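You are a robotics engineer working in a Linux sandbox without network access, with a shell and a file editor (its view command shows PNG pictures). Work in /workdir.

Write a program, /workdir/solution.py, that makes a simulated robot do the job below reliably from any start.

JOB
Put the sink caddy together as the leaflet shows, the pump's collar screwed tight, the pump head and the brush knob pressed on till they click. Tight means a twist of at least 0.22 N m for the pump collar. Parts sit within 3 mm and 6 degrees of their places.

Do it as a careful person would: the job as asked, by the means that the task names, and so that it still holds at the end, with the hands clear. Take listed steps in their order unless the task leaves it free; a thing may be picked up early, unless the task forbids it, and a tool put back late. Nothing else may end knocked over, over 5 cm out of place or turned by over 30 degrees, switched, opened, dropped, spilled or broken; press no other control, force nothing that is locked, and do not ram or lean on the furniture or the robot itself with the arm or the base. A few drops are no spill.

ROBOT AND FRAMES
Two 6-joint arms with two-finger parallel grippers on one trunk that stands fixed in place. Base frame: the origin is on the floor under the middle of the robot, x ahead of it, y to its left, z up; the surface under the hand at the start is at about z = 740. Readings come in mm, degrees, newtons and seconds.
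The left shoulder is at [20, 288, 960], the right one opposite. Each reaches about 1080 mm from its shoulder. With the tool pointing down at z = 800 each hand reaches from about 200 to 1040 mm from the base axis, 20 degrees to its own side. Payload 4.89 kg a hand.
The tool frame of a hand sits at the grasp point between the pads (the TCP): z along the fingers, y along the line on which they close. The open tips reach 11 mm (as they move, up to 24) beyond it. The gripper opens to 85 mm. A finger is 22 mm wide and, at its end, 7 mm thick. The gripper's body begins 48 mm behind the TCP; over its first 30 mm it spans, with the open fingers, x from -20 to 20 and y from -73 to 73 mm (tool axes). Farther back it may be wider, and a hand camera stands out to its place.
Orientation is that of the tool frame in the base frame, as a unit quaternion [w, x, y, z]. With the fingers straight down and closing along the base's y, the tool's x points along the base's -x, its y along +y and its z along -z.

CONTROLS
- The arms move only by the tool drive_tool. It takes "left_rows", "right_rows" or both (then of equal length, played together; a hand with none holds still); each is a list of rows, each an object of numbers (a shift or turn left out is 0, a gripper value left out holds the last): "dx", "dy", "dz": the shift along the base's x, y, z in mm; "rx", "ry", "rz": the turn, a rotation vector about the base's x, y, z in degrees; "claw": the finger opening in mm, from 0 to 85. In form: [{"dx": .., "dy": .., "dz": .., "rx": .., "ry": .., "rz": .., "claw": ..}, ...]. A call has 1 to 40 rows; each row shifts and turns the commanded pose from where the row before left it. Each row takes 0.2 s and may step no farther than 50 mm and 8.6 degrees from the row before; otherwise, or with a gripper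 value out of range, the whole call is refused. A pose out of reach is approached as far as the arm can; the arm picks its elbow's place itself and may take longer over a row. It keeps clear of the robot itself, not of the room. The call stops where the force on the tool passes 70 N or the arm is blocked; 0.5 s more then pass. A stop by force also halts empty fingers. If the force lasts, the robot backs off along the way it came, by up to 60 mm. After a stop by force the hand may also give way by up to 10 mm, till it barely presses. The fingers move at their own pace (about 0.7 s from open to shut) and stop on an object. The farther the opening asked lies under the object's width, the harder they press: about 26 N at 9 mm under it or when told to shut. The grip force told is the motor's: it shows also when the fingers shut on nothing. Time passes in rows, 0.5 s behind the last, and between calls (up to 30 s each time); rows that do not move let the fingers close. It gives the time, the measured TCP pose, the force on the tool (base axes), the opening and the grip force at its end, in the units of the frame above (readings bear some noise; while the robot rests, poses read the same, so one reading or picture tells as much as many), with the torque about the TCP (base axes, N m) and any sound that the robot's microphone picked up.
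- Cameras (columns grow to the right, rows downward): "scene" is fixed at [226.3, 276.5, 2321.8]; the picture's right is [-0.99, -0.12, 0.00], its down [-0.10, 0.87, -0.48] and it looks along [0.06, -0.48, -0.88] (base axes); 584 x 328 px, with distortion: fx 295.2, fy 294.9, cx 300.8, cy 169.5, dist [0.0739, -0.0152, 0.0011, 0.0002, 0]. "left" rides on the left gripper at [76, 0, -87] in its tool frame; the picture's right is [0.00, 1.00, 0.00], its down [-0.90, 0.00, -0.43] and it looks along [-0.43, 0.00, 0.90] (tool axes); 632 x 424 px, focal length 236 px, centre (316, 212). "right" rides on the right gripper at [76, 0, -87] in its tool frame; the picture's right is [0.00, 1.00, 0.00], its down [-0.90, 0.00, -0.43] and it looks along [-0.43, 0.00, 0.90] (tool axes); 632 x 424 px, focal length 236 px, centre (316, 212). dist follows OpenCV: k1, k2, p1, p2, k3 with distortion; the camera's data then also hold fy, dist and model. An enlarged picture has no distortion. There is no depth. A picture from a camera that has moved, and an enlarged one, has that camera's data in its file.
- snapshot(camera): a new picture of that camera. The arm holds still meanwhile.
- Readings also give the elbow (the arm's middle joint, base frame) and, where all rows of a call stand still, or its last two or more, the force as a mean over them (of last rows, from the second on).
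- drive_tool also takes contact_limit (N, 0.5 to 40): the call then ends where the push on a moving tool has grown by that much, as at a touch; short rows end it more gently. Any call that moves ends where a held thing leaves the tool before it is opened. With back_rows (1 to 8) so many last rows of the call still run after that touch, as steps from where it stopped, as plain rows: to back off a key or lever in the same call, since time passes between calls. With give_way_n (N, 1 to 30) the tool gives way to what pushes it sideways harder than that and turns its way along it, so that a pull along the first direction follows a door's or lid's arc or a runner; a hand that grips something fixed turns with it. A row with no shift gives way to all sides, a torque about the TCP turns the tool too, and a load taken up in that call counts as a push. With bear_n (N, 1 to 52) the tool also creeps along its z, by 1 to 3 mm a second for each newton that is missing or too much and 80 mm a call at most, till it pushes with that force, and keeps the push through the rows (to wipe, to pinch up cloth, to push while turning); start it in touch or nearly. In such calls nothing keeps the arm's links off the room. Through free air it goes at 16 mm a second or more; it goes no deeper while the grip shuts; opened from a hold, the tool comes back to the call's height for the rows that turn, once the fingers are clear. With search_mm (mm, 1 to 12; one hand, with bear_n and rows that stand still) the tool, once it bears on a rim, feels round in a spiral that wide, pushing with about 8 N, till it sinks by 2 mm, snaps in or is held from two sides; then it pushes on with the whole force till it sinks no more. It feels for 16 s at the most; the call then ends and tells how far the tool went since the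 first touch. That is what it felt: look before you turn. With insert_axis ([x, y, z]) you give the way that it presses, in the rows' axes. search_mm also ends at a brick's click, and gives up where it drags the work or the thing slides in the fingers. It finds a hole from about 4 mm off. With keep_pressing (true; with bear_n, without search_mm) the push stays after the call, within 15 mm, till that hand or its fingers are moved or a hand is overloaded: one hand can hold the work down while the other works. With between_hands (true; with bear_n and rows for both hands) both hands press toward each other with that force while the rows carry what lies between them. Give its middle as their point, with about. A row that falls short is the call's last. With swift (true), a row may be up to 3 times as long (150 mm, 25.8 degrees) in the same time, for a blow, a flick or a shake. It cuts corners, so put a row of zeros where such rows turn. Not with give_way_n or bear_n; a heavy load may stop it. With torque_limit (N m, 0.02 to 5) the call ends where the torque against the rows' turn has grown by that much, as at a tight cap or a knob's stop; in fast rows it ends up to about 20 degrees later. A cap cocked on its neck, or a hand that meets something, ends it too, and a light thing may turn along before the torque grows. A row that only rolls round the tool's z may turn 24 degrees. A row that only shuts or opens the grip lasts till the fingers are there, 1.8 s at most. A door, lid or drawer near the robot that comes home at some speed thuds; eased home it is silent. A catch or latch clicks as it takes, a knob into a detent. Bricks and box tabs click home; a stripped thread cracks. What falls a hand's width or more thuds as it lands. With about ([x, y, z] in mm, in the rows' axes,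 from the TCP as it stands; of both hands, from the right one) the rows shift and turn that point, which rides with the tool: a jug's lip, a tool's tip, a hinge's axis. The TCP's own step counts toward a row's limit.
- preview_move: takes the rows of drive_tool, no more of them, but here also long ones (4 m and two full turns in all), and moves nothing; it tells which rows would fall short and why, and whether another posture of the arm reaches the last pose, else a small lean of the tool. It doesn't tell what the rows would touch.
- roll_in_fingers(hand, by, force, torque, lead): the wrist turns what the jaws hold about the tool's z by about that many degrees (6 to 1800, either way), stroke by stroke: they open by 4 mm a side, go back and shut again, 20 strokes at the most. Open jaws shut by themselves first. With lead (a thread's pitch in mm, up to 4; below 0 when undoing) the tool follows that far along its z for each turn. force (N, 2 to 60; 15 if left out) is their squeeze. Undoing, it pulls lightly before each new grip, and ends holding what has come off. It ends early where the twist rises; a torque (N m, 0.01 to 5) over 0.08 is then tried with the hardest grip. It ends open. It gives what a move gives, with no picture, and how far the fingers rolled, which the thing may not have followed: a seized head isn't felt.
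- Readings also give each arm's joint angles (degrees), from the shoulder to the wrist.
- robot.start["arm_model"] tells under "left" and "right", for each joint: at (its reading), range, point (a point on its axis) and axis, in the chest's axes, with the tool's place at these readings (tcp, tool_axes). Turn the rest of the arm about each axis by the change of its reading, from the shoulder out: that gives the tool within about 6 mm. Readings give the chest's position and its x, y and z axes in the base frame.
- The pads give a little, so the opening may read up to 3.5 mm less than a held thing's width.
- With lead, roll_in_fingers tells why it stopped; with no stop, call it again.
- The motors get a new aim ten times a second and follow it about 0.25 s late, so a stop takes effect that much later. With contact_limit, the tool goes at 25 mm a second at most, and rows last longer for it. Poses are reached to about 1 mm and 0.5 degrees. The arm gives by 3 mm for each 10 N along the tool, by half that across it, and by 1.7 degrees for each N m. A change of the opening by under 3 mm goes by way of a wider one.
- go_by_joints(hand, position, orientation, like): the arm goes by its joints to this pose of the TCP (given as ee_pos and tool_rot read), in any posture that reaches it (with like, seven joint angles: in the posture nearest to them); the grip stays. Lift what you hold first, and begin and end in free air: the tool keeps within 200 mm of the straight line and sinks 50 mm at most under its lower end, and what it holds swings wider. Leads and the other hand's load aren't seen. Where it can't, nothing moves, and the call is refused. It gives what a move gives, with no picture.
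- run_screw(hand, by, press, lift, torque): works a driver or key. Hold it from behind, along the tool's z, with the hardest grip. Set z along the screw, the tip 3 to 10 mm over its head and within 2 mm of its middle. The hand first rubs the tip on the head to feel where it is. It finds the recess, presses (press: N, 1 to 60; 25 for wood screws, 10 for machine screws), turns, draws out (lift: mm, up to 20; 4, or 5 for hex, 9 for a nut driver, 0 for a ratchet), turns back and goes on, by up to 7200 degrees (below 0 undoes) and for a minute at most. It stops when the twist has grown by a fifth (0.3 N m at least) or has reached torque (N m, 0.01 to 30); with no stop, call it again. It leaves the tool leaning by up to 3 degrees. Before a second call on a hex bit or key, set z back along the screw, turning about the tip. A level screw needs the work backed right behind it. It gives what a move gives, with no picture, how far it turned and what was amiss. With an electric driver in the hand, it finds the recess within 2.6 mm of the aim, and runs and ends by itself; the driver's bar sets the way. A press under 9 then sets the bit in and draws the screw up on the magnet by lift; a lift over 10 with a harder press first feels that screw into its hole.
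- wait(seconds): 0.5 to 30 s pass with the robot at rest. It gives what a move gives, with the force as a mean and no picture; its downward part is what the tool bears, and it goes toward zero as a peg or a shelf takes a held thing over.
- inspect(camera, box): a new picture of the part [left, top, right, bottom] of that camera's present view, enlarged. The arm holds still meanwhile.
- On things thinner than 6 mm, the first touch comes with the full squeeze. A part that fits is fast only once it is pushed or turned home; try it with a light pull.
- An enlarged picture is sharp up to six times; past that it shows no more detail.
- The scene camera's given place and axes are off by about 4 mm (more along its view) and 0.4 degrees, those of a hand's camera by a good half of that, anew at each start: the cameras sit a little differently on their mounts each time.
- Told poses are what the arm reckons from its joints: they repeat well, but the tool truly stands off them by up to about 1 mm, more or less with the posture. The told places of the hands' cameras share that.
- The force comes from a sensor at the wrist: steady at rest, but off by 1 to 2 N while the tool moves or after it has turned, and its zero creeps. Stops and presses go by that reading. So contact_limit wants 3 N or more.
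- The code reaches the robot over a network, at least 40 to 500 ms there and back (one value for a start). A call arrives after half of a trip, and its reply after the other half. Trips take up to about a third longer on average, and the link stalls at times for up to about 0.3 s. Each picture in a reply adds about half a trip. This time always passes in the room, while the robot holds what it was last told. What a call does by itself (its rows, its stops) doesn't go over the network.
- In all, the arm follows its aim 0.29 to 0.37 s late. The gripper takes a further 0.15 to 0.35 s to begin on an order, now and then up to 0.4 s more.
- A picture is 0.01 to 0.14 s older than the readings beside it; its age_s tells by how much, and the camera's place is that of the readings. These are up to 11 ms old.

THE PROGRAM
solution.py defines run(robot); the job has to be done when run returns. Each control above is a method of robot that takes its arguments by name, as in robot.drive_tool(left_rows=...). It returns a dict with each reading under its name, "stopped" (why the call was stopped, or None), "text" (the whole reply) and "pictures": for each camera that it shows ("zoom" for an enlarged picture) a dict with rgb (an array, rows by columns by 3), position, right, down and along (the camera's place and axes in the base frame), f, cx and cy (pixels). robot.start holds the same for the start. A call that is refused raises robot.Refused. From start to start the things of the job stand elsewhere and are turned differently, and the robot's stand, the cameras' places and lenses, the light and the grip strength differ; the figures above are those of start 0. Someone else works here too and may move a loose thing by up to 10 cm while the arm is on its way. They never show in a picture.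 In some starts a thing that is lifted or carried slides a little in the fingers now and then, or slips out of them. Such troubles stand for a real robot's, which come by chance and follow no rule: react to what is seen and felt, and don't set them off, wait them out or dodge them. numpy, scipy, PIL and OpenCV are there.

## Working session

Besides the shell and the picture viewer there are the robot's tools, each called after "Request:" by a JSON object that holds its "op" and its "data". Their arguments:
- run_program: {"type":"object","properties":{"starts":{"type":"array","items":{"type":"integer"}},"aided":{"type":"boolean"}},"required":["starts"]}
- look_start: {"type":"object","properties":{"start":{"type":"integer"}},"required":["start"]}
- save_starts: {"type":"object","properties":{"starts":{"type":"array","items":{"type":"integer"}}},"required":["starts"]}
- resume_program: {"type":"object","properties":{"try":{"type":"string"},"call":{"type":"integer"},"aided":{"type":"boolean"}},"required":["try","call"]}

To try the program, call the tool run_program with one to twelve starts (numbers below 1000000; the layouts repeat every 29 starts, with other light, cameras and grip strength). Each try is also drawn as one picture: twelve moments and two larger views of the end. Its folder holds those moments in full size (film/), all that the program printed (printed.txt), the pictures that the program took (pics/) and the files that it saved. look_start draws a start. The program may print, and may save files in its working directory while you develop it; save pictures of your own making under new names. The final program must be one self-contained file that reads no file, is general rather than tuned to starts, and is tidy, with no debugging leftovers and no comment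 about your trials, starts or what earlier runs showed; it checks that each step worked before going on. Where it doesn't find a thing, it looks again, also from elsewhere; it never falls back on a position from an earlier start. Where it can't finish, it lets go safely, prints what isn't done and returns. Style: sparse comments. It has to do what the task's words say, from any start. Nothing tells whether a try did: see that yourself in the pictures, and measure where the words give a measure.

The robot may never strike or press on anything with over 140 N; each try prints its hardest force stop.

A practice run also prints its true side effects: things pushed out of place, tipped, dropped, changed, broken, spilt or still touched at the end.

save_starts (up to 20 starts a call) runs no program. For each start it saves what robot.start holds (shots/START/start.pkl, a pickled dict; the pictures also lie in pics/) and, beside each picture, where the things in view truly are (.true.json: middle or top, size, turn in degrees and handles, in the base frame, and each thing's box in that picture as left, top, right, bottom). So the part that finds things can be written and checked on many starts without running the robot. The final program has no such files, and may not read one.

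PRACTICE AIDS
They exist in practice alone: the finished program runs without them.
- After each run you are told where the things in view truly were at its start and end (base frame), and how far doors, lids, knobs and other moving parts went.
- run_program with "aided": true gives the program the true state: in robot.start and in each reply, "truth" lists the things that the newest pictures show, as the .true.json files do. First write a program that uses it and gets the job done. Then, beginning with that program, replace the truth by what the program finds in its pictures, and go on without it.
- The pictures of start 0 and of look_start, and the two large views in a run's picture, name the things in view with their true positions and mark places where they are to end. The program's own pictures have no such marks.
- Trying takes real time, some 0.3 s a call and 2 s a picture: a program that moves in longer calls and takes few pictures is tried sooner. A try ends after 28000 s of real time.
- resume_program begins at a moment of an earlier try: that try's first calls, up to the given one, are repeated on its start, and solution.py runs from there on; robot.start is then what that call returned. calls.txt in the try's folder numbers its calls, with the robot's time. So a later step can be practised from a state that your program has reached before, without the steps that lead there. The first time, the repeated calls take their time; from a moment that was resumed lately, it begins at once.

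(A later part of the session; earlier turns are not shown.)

```bash
cd /workdir && wc -l src/*.py && cat build.sh && cat sm.sh && ./sm.sh 037 | head -200
```

```text
  217 src/a_geom.py
   79 src/b_parts.py
   51 src/c_hand.py
  176 src/d_view.py
  163 src/e_fit.py
  143 src/f_arm.py
  105 src/g_scene.py
   79 src/g_scene2.py
  214 src/h_plan.py
  508 src/j_job.py
 1735 total
#!/bin/sh
cd /workdir; if [ "$1" = final ]; then cat src/*.py > solution.py; else cat src/*.py devlog.py $1 > solution.py; fi; python -m py_compile solution.py
#!/bin/sh
for d in runs/$1*; do s=${d##*start}; echo "--- $s L$((s%29)) $(grep END $d/log.txt | cut -c1-60)"; grep -E "PRINT|BAD|CRASH|Error|  !" $d/log.txt | grep -v "snap" | sed 's/  */ /g; s/PRINT //' | cut -c1-110 | head -${2:-8}; done
--- 228 L25 470/1114 END real 1480 cpu 94 MB 259 views 131
470/1114 done
--- 231 L28 459/1254 END real 1727 cpu 134 MB 307 views 126
459/1254 done
--- 232 L0 516/1306 END real 2009 cpu 254 MB 286 views 160
157/375 spring: the spring is not in sight
516/1306 done
--- 233 L1 466/1025 END real 1426 cpu 86 MB 299 views 127
466/1025 done
--- 235 L3 482/1110 END real 1518 cpu 119 MB 263 views 135
482/1110 done
--- 237 L5 444/1084 END real 1477 cpu 90 MB 286 views 124
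444/1084 done
--- 239 L7 507/1267 END real 1694 cpu 133 MB 305 views 137
507/1267 done
--- 240 L8 528/1264 END real 1690 cpu 104 MB 283 views 160
204/490 collar: the collar has moved
528/1264 done
--- 243 L11 707/1423 END real 2286 cpu 99 MB 287 views 148
550/1062 check brush BAD [-0.4 2.8 -0.1]
554/1072 check brush BAD [-0.5 2.7 0.1]
606/1185 check knob BAD [-2.3 1.2 0.4]
610/1191 check knob BAD [-2.1 0.9 0.7]
707/1423 done
--- 254 L22 583/1424 END real 1939 cpu 143 MB 304 views 176
89/223 ! None stopped in row 11 (right hand): the held thing left the tool; the commanded pose is now th
89/223 seal: the seal slipped
420/1037 check brush BAD [ 2. -0.9 -0.4]
424/1047 check brush BAD [ 1.8 -0.8 -0.3]
548/1353 check head BAD [-0.2 2.6 0.7]
583/1424 done
```

```bash
cd /workdir && cat src/a_geom.py src/b_parts.py src/c_hand.py
```

```text
"""Assembles the sink caddy in the order of its leaflet. Lengths are in mm, angles in degrees."""
from collections import Counter
from contextlib import suppress
from copy import copy
from functools import cached_property, lru_cache
from itertools import cycle, product

import cv2
import numpy as np
from scipy import ndimage
from scipy.spatial.transform import Rotation

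X, Y, Z = np.eye(3)
TABLE = 740.0


class Trouble(Exception):
    """A step went wrong; it may be tried again."""


# ---------------------------------------------------------------- geometry

def length(v):
    return np.sqrt(np.einsum('...i,...i', v, v))


def unit(v):
    return v / np.maximum(length(v), 1e-9)[..., None]


def turn(axis, degrees):
    return cv2.Rodrigues(unit(np.asarray(axis, float)) * np.radians(degrees))[0]


def rotvec(R):
    return Rotation.from_matrix(R).as_rotvec(degrees=True)


def angle(a, b):
    return np.degrees(np.arccos(np.clip((unit(a) * unit(b)).sum(-1), -1, 1)))


def align(a, b):
    """The shortest turn that takes direction a to direction b."""
    axis = np.cross(a, b)
    return turn(axis if np.linalg.norm(axis) > 1e-9 else X, angle(a, b))


def heading(v):
    return np.degrees(np.arctan2(v[1], v[0]))


def wrap(degrees, period=360):
    return (degrees + period / 2) % period - period / 2


class Pose:
    """A place and an orientation, or a whole array of them."""

    def __init__(self, p=(0, 0, 0), R=np.eye(3)):
        p, R = np.array(p, float), np.array(R, float)
        many = np.broadcast_shapes(p.shape[:-1], R.shape[:-2])
        self.p, self.R = np.broadcast_to(p, many + (3,)), np.broadcast_to(R, many + (3, 3))

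    def __matmul__(self, other):
        return Pose((self.R @ other.p[..., None])[..., 0] + self.p, self.R @ other.R)

    def __add__(self, shift):
        return Pose(self.p + shift, self.R)

    def __getitem__(self, index):
        return Pose(self.p[index], self.R[index])

    def __len__(self):
        return len(self.p)

    def apply(self, points):
        P = np.asarray(points, float)
        return P @ self.R.swapaxes(-1, -2) + (self.p[..., None, :] if P.ndim > 1 else self.p)

    def local(self, points):
        P = np.asarray(points, float)
        return (P - (self.p[..., None, :] if P.ndim > 1 else self.p)) @ self.R

    def inv(self):
        return Pose(-self.p @ self.R, self.R.T)

    def turned(self, R, about):
        return Pose(R @ (self.p - about) + about, R @ self.R)

    def back(self, distance):
        return self + -distance * self.axis

    @property
    def axis(self):
        return self.R[..., 2]

    @property
    def yaw(self):
        return heading(self.R[:, 0])


def stack(poses):
    return Pose([pose.p for pose in poses], [pose.R for pose in poses])


def outline(a, b, r, steps):
    """Corners of a rectangle with half sizes a, b and corner radius r, anticlockwise."""
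    if a == b == r:
        t = (np.arange(4 * steps) + 0.5) * np.pi / 2 / steps
        return r * np.stack([np.cos(t), np.sin(t)], 1)
    t = (np.arange(4)[:, None] + np.linspace(0, 1, steps)).ravel() * np.pi / 2
    signs = np.repeat([[1, 1], [-1, 1], [-1, -1], [1, -1]], steps, 0)
    return signs * [a - r, b - r] + r * np.stack([np.cos(t), np.sin(t)], 1)


class Solid:
    """Rounded rectangles (z, a, b, r) stacked along z."""

    def __init__(self, levels, at=(0, 0), seen=True):
        self.levels, self.at, self.seen = np.array(levels, float), np.array(at, float), seen
        _, a, b, r = self.levels[0]
        steps = 12 if a == b == r else 5 if r else 1
        self.rings = np.array([np.c_[outline(a, b, r, steps) + at, np.full(4 * steps, z)]
                               for z, a, b, r in self.levels])

    def distance(self, P):
        zs = self.levels[:, 0]
        a, b, r = (np.interp(P[..., 2], zs, self.levels[:, k]) for k in (1, 2, 3))
        u, v = np.abs(P[..., 0] - self.at[0]) - a + r, np.abs(P[..., 1] - self.at[1]) - b + r
        side = np.hypot(np.maximum(u, 0), np.maximum(v, 0)) + np.minimum(np.maximum(u, v), 0) - r
        end = np.maximum(zs[0] - P[..., 2], P[..., 2] - zs[-1])
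        return np.hypot(np.maximum(side, 0), np.maximum(end, 0)) + np.minimum(np.maximum(side, end), 0)

    def edges(self):
        """Rows of start, end and the normals of the two faces that meet there."""
        V = self.rings
        W = np.roll(V, -1, 1)
        sides = unit(np.cross(W[1:] - V[:-1], V[1:] - W[:-1]))
        cap = np.broadcast_to(Z, V[:1].shape)
        faces = np.concatenate([-cap, sides, cap])
        around = np.stack([V, W, faces[:-1], faces[1:]], 2)
        upward = np.stack([V[:-1], V[1:], sides, np.roll(sides, 1, 1)], 2)
        return np.concatenate([around.reshape(-1, 4, 3), upward.reshape(-1, 4, 3)])

    def skin(self, spacing):
        low, high = self.rings.min((0, 1)), self.rings.max((0, 1))
        points = []
        for z in np.linspace(low[2], high[2], int((high[2] - low[2]) / spacing) + 2):
            a, b, r = (np.interp(z, self.levels[:, 0], self.levels[:, k]) for k in (1, 2, 3))
            for k in np.arange(1, 0, -spacing / min(a, b)) if z in (low[2], high[2]) else [1]:
                loop = outline(a * k, b * k, r * k, 5) + self.at
                loop = np.r_[loop, loop[:1]]
                way = np.r_[0, np.cumsum(np.linalg.norm(np.diff(loop, axis=0), axis=1))]
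                s = np.linspace(0, way[-1], int(way[-1] / spacing) + 4, endpoint=False)
                points.append(np.c_[np.interp(s, way, loop[:, 0]), np.interp(s, way, loop[:, 1]), 0 * s + z])
        return np.concatenate(points)


def lathe(*profile, **options):
    return Solid([(z, r, r, r) for r, z in profile], **options)


def block(a, b, low, high, **options):
    return Solid([(low, a, b, 0), (high, a, b, 0)], **options)


def rim(a, b, r, z, at=(0, 0), facing=Z):
    """The edge of a hole in a flat face."""
    loop = outline(a, b, r, 12 if r else 1) + at
    V = np.c_[loop, np.full(len(loop), z)]
    normal = np.broadcast_to(facing, V.shape)
    return np.stack([V, np.roll(V, -1, 0), normal, normal], 1)


def bore(r, z, **options):
    return rim(r, r, r, z, **options)


class Shape:
    def __init__(self, solids, rims=(), hollows=()):
        self.solids, self.hollows = solids, hollows
        corners = np.concatenate([s.rings.reshape(-1, 3) for s in solids])
        self.corners, self.height = corners, corners[:, 2].max()
        self.middle = (corners.min(0) + corners.max(0)) / 2
        self.radius = np.linalg.norm(corners - self.middle, axis=1).max()
        self.skin = np.concatenate([s.skin(np.clip(self.radius / 7, 3, 7)) for s in solids])
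        self.bulk = self.skin.mean(0)
        edges = np.concatenate([*rims, *(s.edges() for s in solids if s.seen)])
        drawn = np.arange(len(edges)) < sum(map(len, rims))
        span = edges[:, 1] - edges[:, 0]
        count = np.ceil(length(span) / np.clip(self.radius / 20, 1, 3.5)).astype(int)
        of = np.repeat(np.arange(len(edges)), count)
        along = np.concatenate([(np.arange(n) + 0.5) / max(n, 1) for n in count])
        self.points = edges[of, 0] + span[of] * along[:, None]
        self.tangents, self.normals, self.drawn = unit(span[of]), edges[of, 2:], drawn[of]
        self.lengths = length(span)[of] / count[of]

    def distance(self, P):
        outer = np.min([solid.distance(P) for solid in self.solids], 0)
        return np.max([outer] + [-hollow.distance(P) for hollow in self.hollows], 0)

    def hides(self, P, eye, depth=0.2):
        """Which of the points P lie behind this shape, seen from the eye."""
        ray = unit(eye - P)
        nearest = ((self.middle - P) * ray).sum(1)
        near = length(P + np.maximum(nearest, 0)[:, None] * ray - self.middle) < self.radius + 3
        if near.any():
            steps = np.linspace(np.maximum(nearest[near] - self.radius, 0.8), nearest[near] + self.radius, 36).T
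            near[near] = (self.distance(P[near, None] + steps[..., None] * ray[near, None]) < -depth).any(1)
        return near

    def visible_edges(self, eye):
        facing = np.einsum('nkj,nj->nk', self.normals, eye - self.points) > 0
        border = facing[:, 0] != facing[:, 1]
        index = np.flatnonzero(border | (self.drawn & facing[:, 0]))
        return index[~self.hides(self.points[index], eye)]


# ---------------------------------------------------------------- the parts

SHAPES = {
    'caddy': Shape([block(120, 41.8, 0, 3.4, seen=False), block(120, 41.8, 3.4, 31.4)],
                   [rim(27.1, 27.1, 0, 31.4, (-83.1, 0)), bore(29.2, 31.4, at=(-12, 0)),
                    rim(41.2, 33.2, 0, 31.4, (73.1, 0))],
                   [block(27.1, 27.1, 11, 200, at=(-83.1, 0)), lathe((29.2, 11), (29.2, 200), at=(-12, 0)),
                    block(41.2, 33.2, 11, 200, at=(73.1, 0))]),
    'rack': Shape([block(54.8, 59.8, 0, 21.5), lathe((8, 21.5), (8, 60), at=(25, 30)),
                   block(2.5, 24, 22, 36, at=(18.7, -30), seen=False),
                   block(2.5, 24, 22, 36, at=(31.3, -30), seen=False)],
                  [bore(7, 21.5, at=(-27.5, y)) for y in (-30, 30)]),
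    'bottle': Shape([Solid([(z, 26 - cut, 26 - cut, 5.8 - cut) for z, cut in
                            ((0, 4), (4, 0), (82.8, 0), (85.5, 0.7), (87.4, 2.7), (88.2, 5.3))]),
                     lathe((13.8, 88.2), (13.8, 107.5), (13.3, 108))], [bore(10.35, 107.85)]),
    'seal': Shape([lathe((13.3, 0), (14.25, 0.8), (14.25, 7.2), (13.3, 8))], [bore(11.03, 8)]),
    'barrel': Shape([lathe((3.1, 0), (3.1, 47), (9.85, 52.5), (9.85, 100)),
                     lathe((14.15, 100), (14.15, 103.5), (13.65, 104))],
                    [bore(7.9, 104), bore(6.7, 102.8), bore(6.7, 55)], [lathe((6.9, 50), (6.9, 200))]),
    'spring': Shape([lathe((5.55, 0), (5.55, 33.5))]),
    'piston': Shape([lathe((5.5, 0), (6.25, 0.8), (6.25, 14)), lathe((4.5, 14), (4.5, 49), (3.5, 50))]),
    'collar': Shape([lathe((18.3, 0), (18.3, 26.3), (18, 26.4), (18, 29))],
                    [bore(18.05, 29), bore(6, 29), bore(18.1, 0, facing=-Z), bore(15, 0, facing=-Z)]),
    'head': Shape([lathe((13, 0), (13, 19.8), (10.8, 22)),
                   Solid([(z, 4.5 - cut, 14 - cut, 0) for z, cut in ((13.6, 1.2), (14.8, 0), (19, 0), (20.2, 1.2))],
                         at=(0, -26))]),
    'cup': Shape([lathe((26.9, 0), (27.85, 0.9), (27.85, 36.2))], [bore(27.75, 36.2), bore(25.8, 36.2)],
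                 [lathe((25.8, 4), (25.8, 200))]),
    'brush': Shape([lathe((21.5, 0), (21.5, 23.5), seen=False),
                    lathe((21.5, 23.5), (22.55, 24.5), (22.55, 43.3), (19.5, 46.5)),
                    lathe((6, 46.5), (6, 57), (4.7, 58.4))]),
    'knob': Shape([lathe((13, 0), (12, 14), (18, 22.7), (18, 36.6), (16.4, 40.4), (10, 44.5), (3, 46))]),
    'grid': Shape([block(39.9, 31.8, 0, 3), block(38, 29, 3, 6.4, seen=False),
                   block(1.6, 26, 3, 32, at=(6.4, 0)), block(1.6, 26, 3, 32, at=(-6.4, 0))],
                  [rim(1.6, 26, 0, 32, (x, 0)) for x in (-6.4, 6.4)]
                  + [rim(13.1, 1.5, 0, 6.4, (x, y)) for x in (-24.5, 24.5) for y in (-27, 0, 27)]),
    'fin': Shape([Solid([(z, 2.9, b, 0) for z, b in
                         ((0, 29.7), (59.6, 29.7), (65.3, 28.6), (70.2, 25.3), (73.5, 20.4), (74.6, 14.7))])]),
}


class Fitting:
    """How a part goes in: on which parent and where, and how it may be held and laid down.

    entry: height over the seat where it meets the parent; drop: height from which it may be let go;
    period: turn about its axis after which it looks the same, 0 if round;
    holds: level (or point off the axis), width and heading of each line on which the fingers may close;
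    rests: tilts, some with a spin about its axis, in which it may lie or be laid on the table.
    """

    def __init__(self, parent, seat, entry, drop, holds, rests=(0, 90), period=0, reversible=False, snaps=False):
        self.parent, self.seat, self.entry, self.drop = parent, np.array(seat, float), entry, drop
        self.holds = [(np.array(at) if np.ndim(at) else at * Z, width, across) for at, width, across in holds]
        self.rests = [turn(Y, rest[0]) @ turn(Z, rest[1]) if np.ndim(rest) else turn(Y, rest) for rest in rests]
        self.period, self.reversible, self.snaps = period, reversible, snaps


STEPS = {
    'bottle': Fitting('caddy', (-83.1, 0, 11), 21, 0, [(70, 52, 90), (50, 52, 90)], period=90),
    'seal': Fitting('bottle', (0, 0, 108), 0, 0, [(5.2, 28, 90)], reversible=True),
    'barrel': Fitting('bottle', (0, 0, 16), 100, 46, [(102, 28, 90), (84, 19, 90), (70, 19, 90)], (84, 180)),
    'spring': Fitting('barrel', (0, 0, 55), 49, 38, [(27, 11.1, 90)], reversible=True),
    'piston': Fitting('barrel', (0, 0, 89), 15, 0, [(40, 9, 90), (31, 9, 90)], (0, 93)),
    'collar': Fitting('barrel', (0, 0, 87), 52, 0, [(16, 36.5, 90)], (0, 90, 180)),
    'head': Fitting('piston', (0, 0, 39), 11, 0,
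                    [(12, 26, a) for a in (0, 180, 20, -20, 160, 200)]
                    + [((x, -13.5, 16), 53, a) for x in (-3, 3) for a in (-90, 90)],
                    (0, (90, 12), (-90, -12), 180), period=360, snaps=True),
    'cup': Fitting('caddy', (-12, 0, 11), 21, 6, [(29.5, 56, 90), (18, 56, 90)], (0, 90, 180)),
    'brush': Fitting('cup', (0, 0, 4), 32, 6, [(37, 45, 90), (53, 12, 90)], (0, 90, 141)),
    'knob': Fitting('brush', (0, 0, 46), 12, 0, [(29.5, 35.5, 90)], (0, 90, 77, 180), snaps=True),
    'grid': Fitting('caddy', (73.1, 0, 11), 21, 6, [(22, 16, 0), (27, 52, 90), (1.5, 63.6, 90)],
                    (0, 25, 138, (101, 90), 180), period=180),
    'fin': Fitting('grid', (0, 0, 3), 29, 6, [(60, 5.8, 0), (48, 60, 90), ((2, 0, 48), 60, 90)], (90,), period=180),
}
# Where parts sit once they are fast, counted from a part that is then still in sight.
FAST = {'collar': ('bottle', (0, 0, 94)), 'head': ('collar', (0, 0, 50)), 'knob': ('cup', (0, 0, 50))}


# ---------------------------------------------------------------- the hand

DOWN = np.diag([-1.0, 1, -1])
CAMERA = Pose((76, 0, -87), turn(Y, -25.55) @ turn(Z, 90))
FOCAL, PICTURE = 235.6, np.array([632, 424])
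OPEN = 85.0

# Edges of an open finger, y counted from its pad: the target for calibrating the hand's camera.
PAD_EDGES = np.array([[(-10.72, 0, -18), (-10.76, 0, 4)], [(-5, 0, 10.41), (5, 0, 10.41)],
                      [(9.5, 1.5, 9.43), (9.5, 6, 9.43)], [(11, 1.65, -25), (11, 1.63, 5)],
                      [(11, 6.74, -25), (11, 6.68, 5)], [(11, 2.3, -26.78), (11, 6, -26.78)]])


def tip_reach(opening):
    return np.sqrt(57.15 ** 2 - (opening / 2 - 5) ** 2) - 32.7


@lru_cache(None)
def hand_balls(opening):
    """The hand as rows of x, y, z, radius and the gap to keep round that ball; the pads come first."""
    h, t = opening / 2, tip_reach(opening)
    knuckle, heel = np.array([h + 8.5, t - 45]), np.array([h + 27, t - 52])
    crank = np.array([np.interp(opening, (0, 30, 60, 85), (56, 62, 65, 64)), -66 - 0.28 * opening])
    side = [(x, h + 3.5, t - d, 3.5, 1) for x in (-7.3, 0, 7.3) for d in np.linspace(3.5, 34, 6)]
    side += [(x, h + 10, t - d, 3.5, 1.5) for x in (-4.5, 4.5) for d in np.linspace(10, 36, 5)]
    links = [*np.linspace(knuckle, (12, -81), 5), *np.linspace(heel, crank, 5), (knuckle + heel) / 2]
    side += [(x, y, z, 8, 3) for x in (-9, 9) for y, z in links]
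    side += [(0, 12, -69, 21, 3), (0, 30, -86, 21, 3), (0, 48, -84, 12, 3)]
    both = np.repeat(side, 2, 0) * np.tile([[1] * 5, [1, -1, 1, 1, 1]], (len(side), 1))
    rest = [(24 * np.cos(a), 24 * np.sin(a), -114, 16, 4) for a in np.arange(8) * np.pi / 4]
    rest += [(0, 0, z, 41, 8) for z in range(-135, -270, -30)]
    rest += [(-43, y, z, 16, 4) for y in (-6, 6) for z in (-96, -114)]
    rest += [(81, -6, -101, 19, 5), (81, 6, -101, 19, 5), (55, 0, -116, 14, 4)]
    return np.r_[both, rest]


PAD_BALLS = 36


def hand_hides(P, opening):
    """Which points, given in the tool's frame, the hand hides from its own camera."""
    balls = hand_balls(round(opening))
    balls = balls[balls[:, 2] > -100]
    C, span = balls[:, :3] - CAMERA.p, P - CAMERA.p
    ahead = unit(span) @ C.T
    along = np.minimum(ahead, length(span)[:, None])
    covered = (C * C).sum(1) - 2 * along * ahead + along ** 2 < (balls[:, 3] + 1.5 * balls[:, 4]) ** 2
    between_pads = (abs(P[:, 1]) < opening / 2 - 0.7) & (span[:, 2] > -0.75 * span[:, 0])
    return covered.any(1) & ~between_pads
```

```bash
cd /workdir && cat src/d_view.py src/e_fit.py
```

```text
# ---------------------------------------------------------------- pictures

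# Ranges of greenness, warmth and brightness, counted from those of the table.
COLOURS = {
    'table': ((-0.05, 0.06), (-0.14, 0.17), (-1.3, 0.6)),
    'caddy': ((-0.15, -0.07), (-0.08, 0.17), (-0.7, 1)),
    'rack': ((-0.12, -0.01), (0.14, 0.6), (-0.8, 0.5)),
    'bottle': ((-0.2, 0.25), (0.62, 2.2), (-2, 0)),
    'seal': ((-0.8, -0.27), (0.5, 1.4), (-1.7, 0.2)),
    'barrel': ((-0.15, -0.06), (-0.15, 0.18), (-0.65, 1)),
    'spring': ((-0.16, -0.035), (-0.15, 0.14), (-0.9, 0.7)),
    'piston': ((-0.24, 0), (-1.3, -0.35), (-1.3, 0.3)),
    'collar': ((-0.24, -0.07), (-0.15, 0.29), (-0.95, 0.9)),
    'head': ((-0.18, -0.01), (-0.12, 0.08), (-1.8, -0.25)),
    'cup': ((-0.19, -0.06), (-0.15, 0.14), (-1.1, 0.9)),
    'brush': ((-0.12, -0.02), (0.24, 0.58), (-0.9, 0.5)),
    'knob': ((-0.2, -0.07), (0.26, 0.56), (-1.5, -0.3)),
    'grid': ((-0.17, -0.07), (-0.26, 0.01), (-1.9, -0.3)),
    'fin': ((0.035, 0.26), (-0.7, 0.1), (-1.3, 0.1)),
}
SCATTER = np.r_[np.zeros((1, 6)), np.random.default_rng(0).uniform(-1, 1, (199, 6))]


def tints(rgb):
    """Greenness, warmth and brightness on a log scale; the first two hardly change in a shadow."""
    return np.log(rgb + 12) @ np.float32([[-1 / 2, 1, 1 / 3], [1, 0, 1 / 3], [-1 / 2, -1, 1 / 3]])


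def sample(image, uv, border=cv2.BORDER_CONSTANT):
    flat = uv.reshape(-1, 2).astype(np.float32)
    grid = np.pad(flat, ((0, -len(flat) % 512 or 512), (0, 0))).reshape(-1, 512, 2)
    values = cv2.remap(image, grid, None, cv2.INTER_LINEAR, borderMode=border)
    return values.reshape(-1, *image.shape[2:])[:len(flat)].reshape(uv.shape[:-1] + image.shape[2:])


def contrast(a, b):
    return 24 * length(np.sqrt(a + 20) - np.sqrt(b + 20))


class View:
    def __init__(self, picture, tool, mount, opening, usual_tint=None):
        self.image = cv2.GaussianBlur(np.ascontiguousarray(picture['rgb'], np.uint16) * 256, (0, 0), 0.8)
        self.f, self.centre = picture['f'], np.array([picture['cx'], picture['cy']]) - 0.5
        self.size = np.array(self.image.shape[1::-1])
        self.tool, self.camera, self.opening, self.held = tool, tool @ mount, opening, {}
        tint = tints(self.rgb(self.pixels(6)))
        green = (abs(tint[..., 0] - 0.14) < 0.07) & (abs(tint[..., 1] - 0.12) < 0.3) & (tint[..., 2] > 4.2)
        self.table_tint = np.median(tint[green], 0) if green.mean() > 0.06 else None
        self.reference = np.float32(next(t for t in (self.table_tint, usual_tint, (0.12, 0.13, 5)) if t is not None))

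    def pixels(self, step):
        return np.stack(np.meshgrid(*(np.arange(0.0, n, step) for n in self.size)), -1)

    def project(self, P):
        q = self.camera.local(P)
        return q[..., :2] / np.maximum(q[..., 2:], 1) * self.f + self.centre

    def shows(self, P):
        uv = self.project(P)
        shown = (uv > 3).all(1) & (uv < self.size - 4).all(1)
        shown[shown] = ~hand_hides(self.tool.local(P[shown]), self.opening)
        return shown

    @cached_property
    def unhidden(self):
        """A mask, at half size, of what the hand leaves in sight."""
        uv = self.pixels(8) + 3.5
        rays = np.c_[(uv.reshape(-1, 2) - self.centre) / self.f, np.ones(uv.size // 2)]
        shown = np.uint8(255 * self.shows(self.camera.apply(500 * rays))).reshape(uv.shape[:2])
        return cv2.erode(cv2.resize(shown, tuple(self.size // 2), interpolation=cv2.INTER_NEAREST), None)

    def cover(self, P):
        """A mask, at half size, of the hull of the points P."""
        mask = np.zeros_like(self.unhidden)
        if self.camera.local(P)[:, 2].min() > 30:
            cv2.fillConvexPoly(mask, cv2.convexHull(np.int32(self.project(P) / 2 + 0.5)), 1)
        return cv2.dilate(mask, np.ones((5, 5)))

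    def rgb(self, uv):
        return sample(self.image, uv, cv2.BORDER_REPLICATE) / np.float32(256)

    def likeness(self, name, rgb):
        """How well colours fit that of the named thing, from 0 to 1."""
        tint, (low, high) = tints(rgb) - self.reference, np.float32(COLOURS[name]).T
        inside = np.minimum(tint - low, high - tint) / np.float32([0.025, 0.1, 0.2])
        return np.clip(np.minimum(np.minimum(inside[..., 0], inside[..., 1]), inside[..., 2]) + 0.5, 0, 1)

    def steps(self, uv, normal, reach):
        """The strongest steps of colour across each point: their offsets in pixels, and their strengths."""
        s = np.arange(-np.ceil(reach) - 2, np.ceil(reach) + 3)
        line = uv[:, None] + s[:, None] * normal[:, None]
        beside = (normal[:, ::-1] * [1, -1])[:, None]
        profile = sum(self.rgb(line + k * beside) for k in (-1, 0, 1)) / 3
        slope = contrast(profile[:, 2:], profile[:, :-2])
        a, b, c = slope[:, :-2], slope[:, 1:-1], slope[:, 2:]
        offset = s[2:-2] + np.clip(0.5 * (a - c) / np.minimum(a - 2 * b + c, -1e-6), -1, 1)
        strength = ((b >= a) & (b > c)) * b ** 2 / (b ** 2 + 10 ** 2) * (0.7 + 0.3 * b / (b.max(1)[:, None] + 1e-6))
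        best = np.argsort(-strength, 1)[:, :5]
        return np.take_along_axis(offset, best, 1), np.take_along_axis(strength, best, 1)


class Edges:
    """Model edges in a picture: their places, outward normals, and pixels moved across per mm of shift."""

    def __init__(self, view, P, tangent, outward):
        self.view, self.P, self.uv = view, P, view.project(P)
        flow = (view.project(P + 0.1 * np.eye(3)[:, None]) - self.uv).transpose(1, 2, 0) / 0.1
        normal = unit(np.einsum('nij,nj->ni', flow, tangent))[:, ::-1] * [1, -1]
        pull = np.einsum('ni,nij->nj', normal, flow)
        sign = np.where((pull * outward).sum(1) < 0, -1, 1)[:, None]
        self.normal, self.pull, self.scale = normal * sign, pull * sign, length(pull)

    def sides(self, P, gap):
        """The colours just inside and just outside the edges, were they at the places P."""
        uv, across = self.view.project(P), self.normal * np.hypot(gap * self.scale, 1)[:, None]
        return self.view.rgb(uv - across), self.view.rgb(uv + across)

    def terms(self, frame, reach, weight):
        J = np.c_[self.pull @ frame.R, np.radians(np.cross(self.P - frame.p, self.pull)) @ frame.R]
        steps = self.view.steps(self.uv, self.normal, reach * np.median(self.scale) + 2)
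        noise = np.hypot(0.8, self.scale * np.maximum(length(self.P - self.view.camera.p) - 220, 0) / 200)
        return J, self.scale, noise, *steps, weight * np.ones(len(J))


def nudged(pose, move, frame):
    R = Rotation.from_rotvec(move[..., 3:] @ frame.R.T, degrees=True).as_matrix()
    return pose.turned(R, frame.p) + move[..., :3] @ frame.R.T


def lattice(*axes):
    return np.stack(np.meshgrid(*axes, indexing='ij'), -1).reshape(-1, len(axes))


def settle(J, scale, noise, offset, strength, weight, spread, start, reach):
    """The small move that best lays the edges on the steps near them, and the support they then have."""
    free = spread > 0
    A, prior = J[:, free], 1 / spread[free] ** 2

    def match(moves, blur):
        sigma = np.hypot(blur * scale, noise)
        gap = offset - (moves @ J.T)[..., None]
        likely = strength * np.exp(-0.5 * (gap / sigma[:, None]) ** 2)
        best = likely.argmax(2)[..., None]
        return *(np.take_along_axis(values, best, 2)[..., 0] for values in (weight[:, None] * likely, gap)), sigma

    moves = SCATTER * np.minimum(2 * spread, reach * scale.mean() / (abs(J).max(0) + 1e-9))
    moves = moves[[0, *np.argsort(-match(moves, reach / 5)[0].sum(1))[:7]]]
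    for blur in np.geomspace(max(reach / 3.5, 0.2), 0.2, 6):
        support, gap, sigma = match(moves, blur)
        weighted = A.T * (support / sigma ** 2)[:, None]
        push = weighted @ gap[..., None] - (prior * (start + moves)[:, free])[..., None]
        moves[:, free] += np.linalg.solve(weighted @ A + np.diag(prior), push)[..., 0]
    support = support.sum(1) / weight.sum()
    best = (support - 0.004 * (start + moves)[:, free] ** 2 @ prior).argmax()
    return moves[best], support[best]


def calibrate(pictures, opening):
    """The camera's pose in the tool's frame, from pictures of the open fingers, and how well they fit."""
    ends = [(PAD_EDGES + [0, opening / 2, 0]) * [1, side, 1] for side in (1, -1)]
    fingers = [(View(picture, Pose(), CAMERA, opening), np.concatenate([np.linspace(a, b, 14) for a, b in lines]),
                np.repeat(unit(lines[:, 1] - lines[:, 0]), 14, 0)) for picture, lines in zip(pictures, ends)]
    spread, sideways, results = np.array([3, 3, 6, 0.3, 0.3, 0.3]), np.arange(-10, 10.1, 0.8), []
    for depth in range(-12, 13, 4):
        shifts = lattice(sideways, sideways, depth)
        steps = [contrast(*Edges(view, P, T, T).sides(P + shifts[:, None] @ CAMERA.R.T, 0.7)) for view, P, T in fingers]
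        total = np.r_[shifts[sum((step / (step + 30)).mean(1) for step in steps).argmax()], 0, 0, 0]
        for reach in (2, 1, 0.4):
            hand = nudged(Pose(), total, CAMERA)
            terms = [Edges(view, hand.apply(P), T, T).terms(CAMERA, reach, 20) for view, P, T in fingers]
            move, support = settle(*map(np.concatenate, zip(*terms)), spread, total, reach)
            total += move
        results.append((nudged(Pose(), total, CAMERA).inv() @ CAMERA, support))
    return max(results, key=lambda result: result[1])


# ---------------------------------------------------------------- fitting a part to pictures

def thinned(items, count):
    return items[np.linspace(0, len(items) - 1, min(count, len(items))).astype(int)]


def in_sight(view, P, name, others):
    shown = view.shows(P)
    for other, pose in {**others, **view.held}.items():
        if other != name and shown.any():
            shown[shown] = ~SHAPES[other].hides(pose.local(P[shown]), pose.local(view.camera.p))
    return shown


@lru_cache(8)
def wiry(view, size):
    """The view, repainted white where it has detail finer than size pixels: a coil then looks solid."""
    disc = cv2.getStructuringElement(cv2.MORPH_ELLIPSE, (size, size))
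    high, low = (cv2.morphologyEx(view.image, way, disc) / np.float32(256) for way in (cv2.MORPH_CLOSE, cv2.MORPH_OPEN))
    detail = contrast(high, low)
    detail = cv2.GaussianBlur(np.clip((detail - 1.5 * np.median(detail)) / 60, 0, 1), (0, 0), size / 25)
    painted = copy(view)
    painted.image = np.uint16(256 * ([100, 112, 100] + detail[..., None] * [60, 48, 60]))
    painted.reference = tints(np.float32([100, 112, 100]))
    return painted


class Sight:
    """What one picture should show of a part in a given pose: edges, and points of its skin."""

    def __init__(self, view, name, pose, others, count):
        shape = SHAPES[name]
        self.view, self.name = view, name
        index, skin = shape.visible_edges(pose.local(view.camera.p)), thinned(shape.skin, 48)
        full = shape.lengths[index].sum()
        index = thinned(index, count)
        shown = in_sight(view, pose.apply(np.r_[shape.points[index], skin]), name, others)
        self.lengths = (shape.lengths[index] * full / shape.lengths[index].sum())[shown[:len(index)]]
        self.share = self.lengths.sum() / full
        self.skin, index = skin[shown[len(index):]], index[shown[:len(index)]]
        self.points = shape.points[index]
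        self.edges = Edges(view, pose.apply(self.points), shape.tangents[index] @ pose.R.T,
                           shape.normals[index].sum(1) @ pose.R.T)

    def colour(self, poses):
        rgb = self.view.rgb(self.view.project(poses.apply(self.skin)))
        return (self.view.likeness(self.name, rgb).sum(-1) + 0.5) / (len(self.skin) + 1)

    def score(self, poses, gap):
        inner, outer = self.edges.sides(poses.apply(self.points), gap)
        step = contrast(inner, outer)
        fits = step / (step + 25) * (0.25 + self.view.likeness(self.name, inner))
        return np.average(fits, -1, self.lengths) + 0.5 * self.colour(poses)


def sights(views, name, pose, others, count):
    if name == 'spring':
        middle = pose.apply(SHAPES[name].middle)
        views = views + [wiry(view, min(int(5.5 * view.f / length(middle - view.camera.p)), 70) | 1) for view in views]
    found = [Sight(view, name, pose, others, count) for view in views]
    return [sight for sight in found if sight.share > 0.12 or sight.lengths.sum() > 70]


def search(name, pose, frame, views, others, spread, scales):
    """The best of many poses scattered round a guess, in ever narrower rounds."""
    seen, best = sights(views, name, pose, others, 80), 0
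    for scale in scales if seen else ():
        poses = nudged(pose, SCATTER * spread * scale, frame)
        gap = np.clip(scale * spread[0] / 4, 0.8, 1.2 + SHAPES[name].radius / 30)
        scores = np.average([sight.score(poses, gap) for sight in seen], 0, [sight.share for sight in seen])
        best, pose, frame = scores.max(), poses[scores.argmax()], poses[scores.argmax()] @ pose.inv() @ frame
    return best, pose, frame


def refine(name, guess, frame, views, others, spread):
    """Lays the part's edges on those in the pictures; gives the quality of the fit, from 0 to 1, and the pose."""
    total, pose = np.zeros(6), guess
    for reach in (2.8, 1.4):
        seen = sights(views, name, pose, others, 300)
        if not seen:
            return 0, guess
        terms = [sight.edges.terms(frame, reach, sight.lengths / 20) for sight in seen]
        move, support = settle(*map(np.concatenate, zip(*terms)), np.divide(spread, 2), total, reach)
        total += move
        pose = nudged(guess, total, frame)
    enough = [0.14, 0.5] if name == 'spring' else [0.5]
    colours = np.reshape([sight.colour(pose) for sight in seen], (len(enough), -1))
    return support * min(*colours.mean(1) / enough, 1), pose


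def best_of(fits):
    return max(fits, key=lambda entry: entry[0], default=(0, None))


def level_frame(name, pose):
    return Pose(pose.apply(SHAPES[name].bulk), turn(Z, heading(pose.axis)))


def fit(name, guesses, views, others, spread, frame=None):
    """Quality and pose of a part that lies off one of the guesses by at most spread: three shifts, three turns."""
    spread = np.array(spread, float)
    found = [(0, guess, level_frame(name, guess) if frame is None else frame) for guess in guesses]
    for keep, scales in ((None, [1]), (4, [0.6, 0.35]), (2, [0.25, 0.12])):
        found = sorted(found, key=lambda entry: -entry[0])[:keep]
        found = [search(name, pose, axes, views, others, spread, scales) for _, pose, axes in found]
    return best_of(refine(name, pose, axes, views, others, spread) for _, pose, axes in found)


def lowest(name, pose):
    return pose.apply(SHAPES[name].corners)[:, 2].min()


def lying(R):
    return abs(R[2, 2]) < 0.99


def flipped(name):
    return Pose(SHAPES[name].height * Z, turn(Y, 180))


def track(name, pose, views, others):
    """Fits a resting part anew; a tilt or a wider move has to fit clearly better to be believed."""
    upright = not lying(pose.R)
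    if upright:
        pose = pose.turned(align(pose.axis, np.sign(pose.axis[2]) * Z), pose.apply(SHAPES[name].bulk))
    pitch, yaw = 0 if upright else 4, 0 if upright and name in STEPS and not STEPS[name].period else 5
    on_table = lowest(name, pose) < TABLE + 6
    ways_up = [pose, pose @ flipped(name)] if on_table and name in ('collar', 'cup') else [pose]
    quality, pose = best_of(fit(name, [guess], views, others, (4, 4, 2, 0, pitch, yaw)) for guess in ways_up)
    for spread in ((11, 11, 11, 0, 2 * pitch, 3 * yaw), (4, 4, 4, 14, 14, yaw)):
        if quality < 0.72:
            better, other = fit(name, [pose], views, others, spread)
            if better > quality + 0.08:
                quality, pose = better, other
    return quality, pose + max(TABLE - lowest(name, pose), 0) * Z


def track_held(name, pose, view, others, bumped=False):
    """Fits a part in the fingers, where it may have slid down or, above all after a bump, swung."""
    frame = view.tool.back(8 - tip_reach(view.opening))
    roll = 10 if name == 'head' else 0.4
    rock = 0.4 + roll * (1 - abs(frame.axis @ pose.axis))
    firm = refine(name, pose, frame, [view], others, (1, 0.8, 0.7, rock, 0.4, roll))
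    plumb = Pose(frame.p, align(frame.axis, -Z) @ frame.R)
    loose = [refine(name, firm[1], frame, [view], others, (3, 0.8, 3, 2, 5, max(roll, 2))),
             fit(name, [pose + -d * Z for d in range(-4, 20, 4)], [view], others, (0.8, 0.8, 3, 0.6, 0.6, roll), plumb),
             fit(name, [pose], [view], others, (8, 0.8, 10, 2, 16, max(roll, 2)), frame)]

    def doubt(slid):
        way = slid.apply(SHAPES[name].skin) - pose.apply(SHAPES[name].skin)
        return 0.04 + min(length(way - 0.9 * way.mean(0) * Z).mean(), 7) * (0.022 if bumped else 0.055)

    return best_of([firm] + [(quality - doubt(slid), slid) for quality, slid in loose])


def coil_shows(barrel, view):
    """By how much a ring at the height of the spring's top is brighter than the barrel's bore on either side."""
    rings = np.array([bore(r, 88)[:, 0] for r in (5, 4, 6)]) + lattice(*[np.arange(-2, 2.1, 0.25)] * 2, 0)[:, None, None]
    rings = rings[:, :, ~SHAPES['barrel'].hides(bore(5.5, 88)[:, 0], barrel.local(view.camera.p))]
    coil, inner, outer = tints(view.rgb(view.project(barrel.apply(rings))))[..., 2].sum(2).T / max(rings.shape[2], 1)
    return (coil - np.maximum(inner, outer)).max()
```

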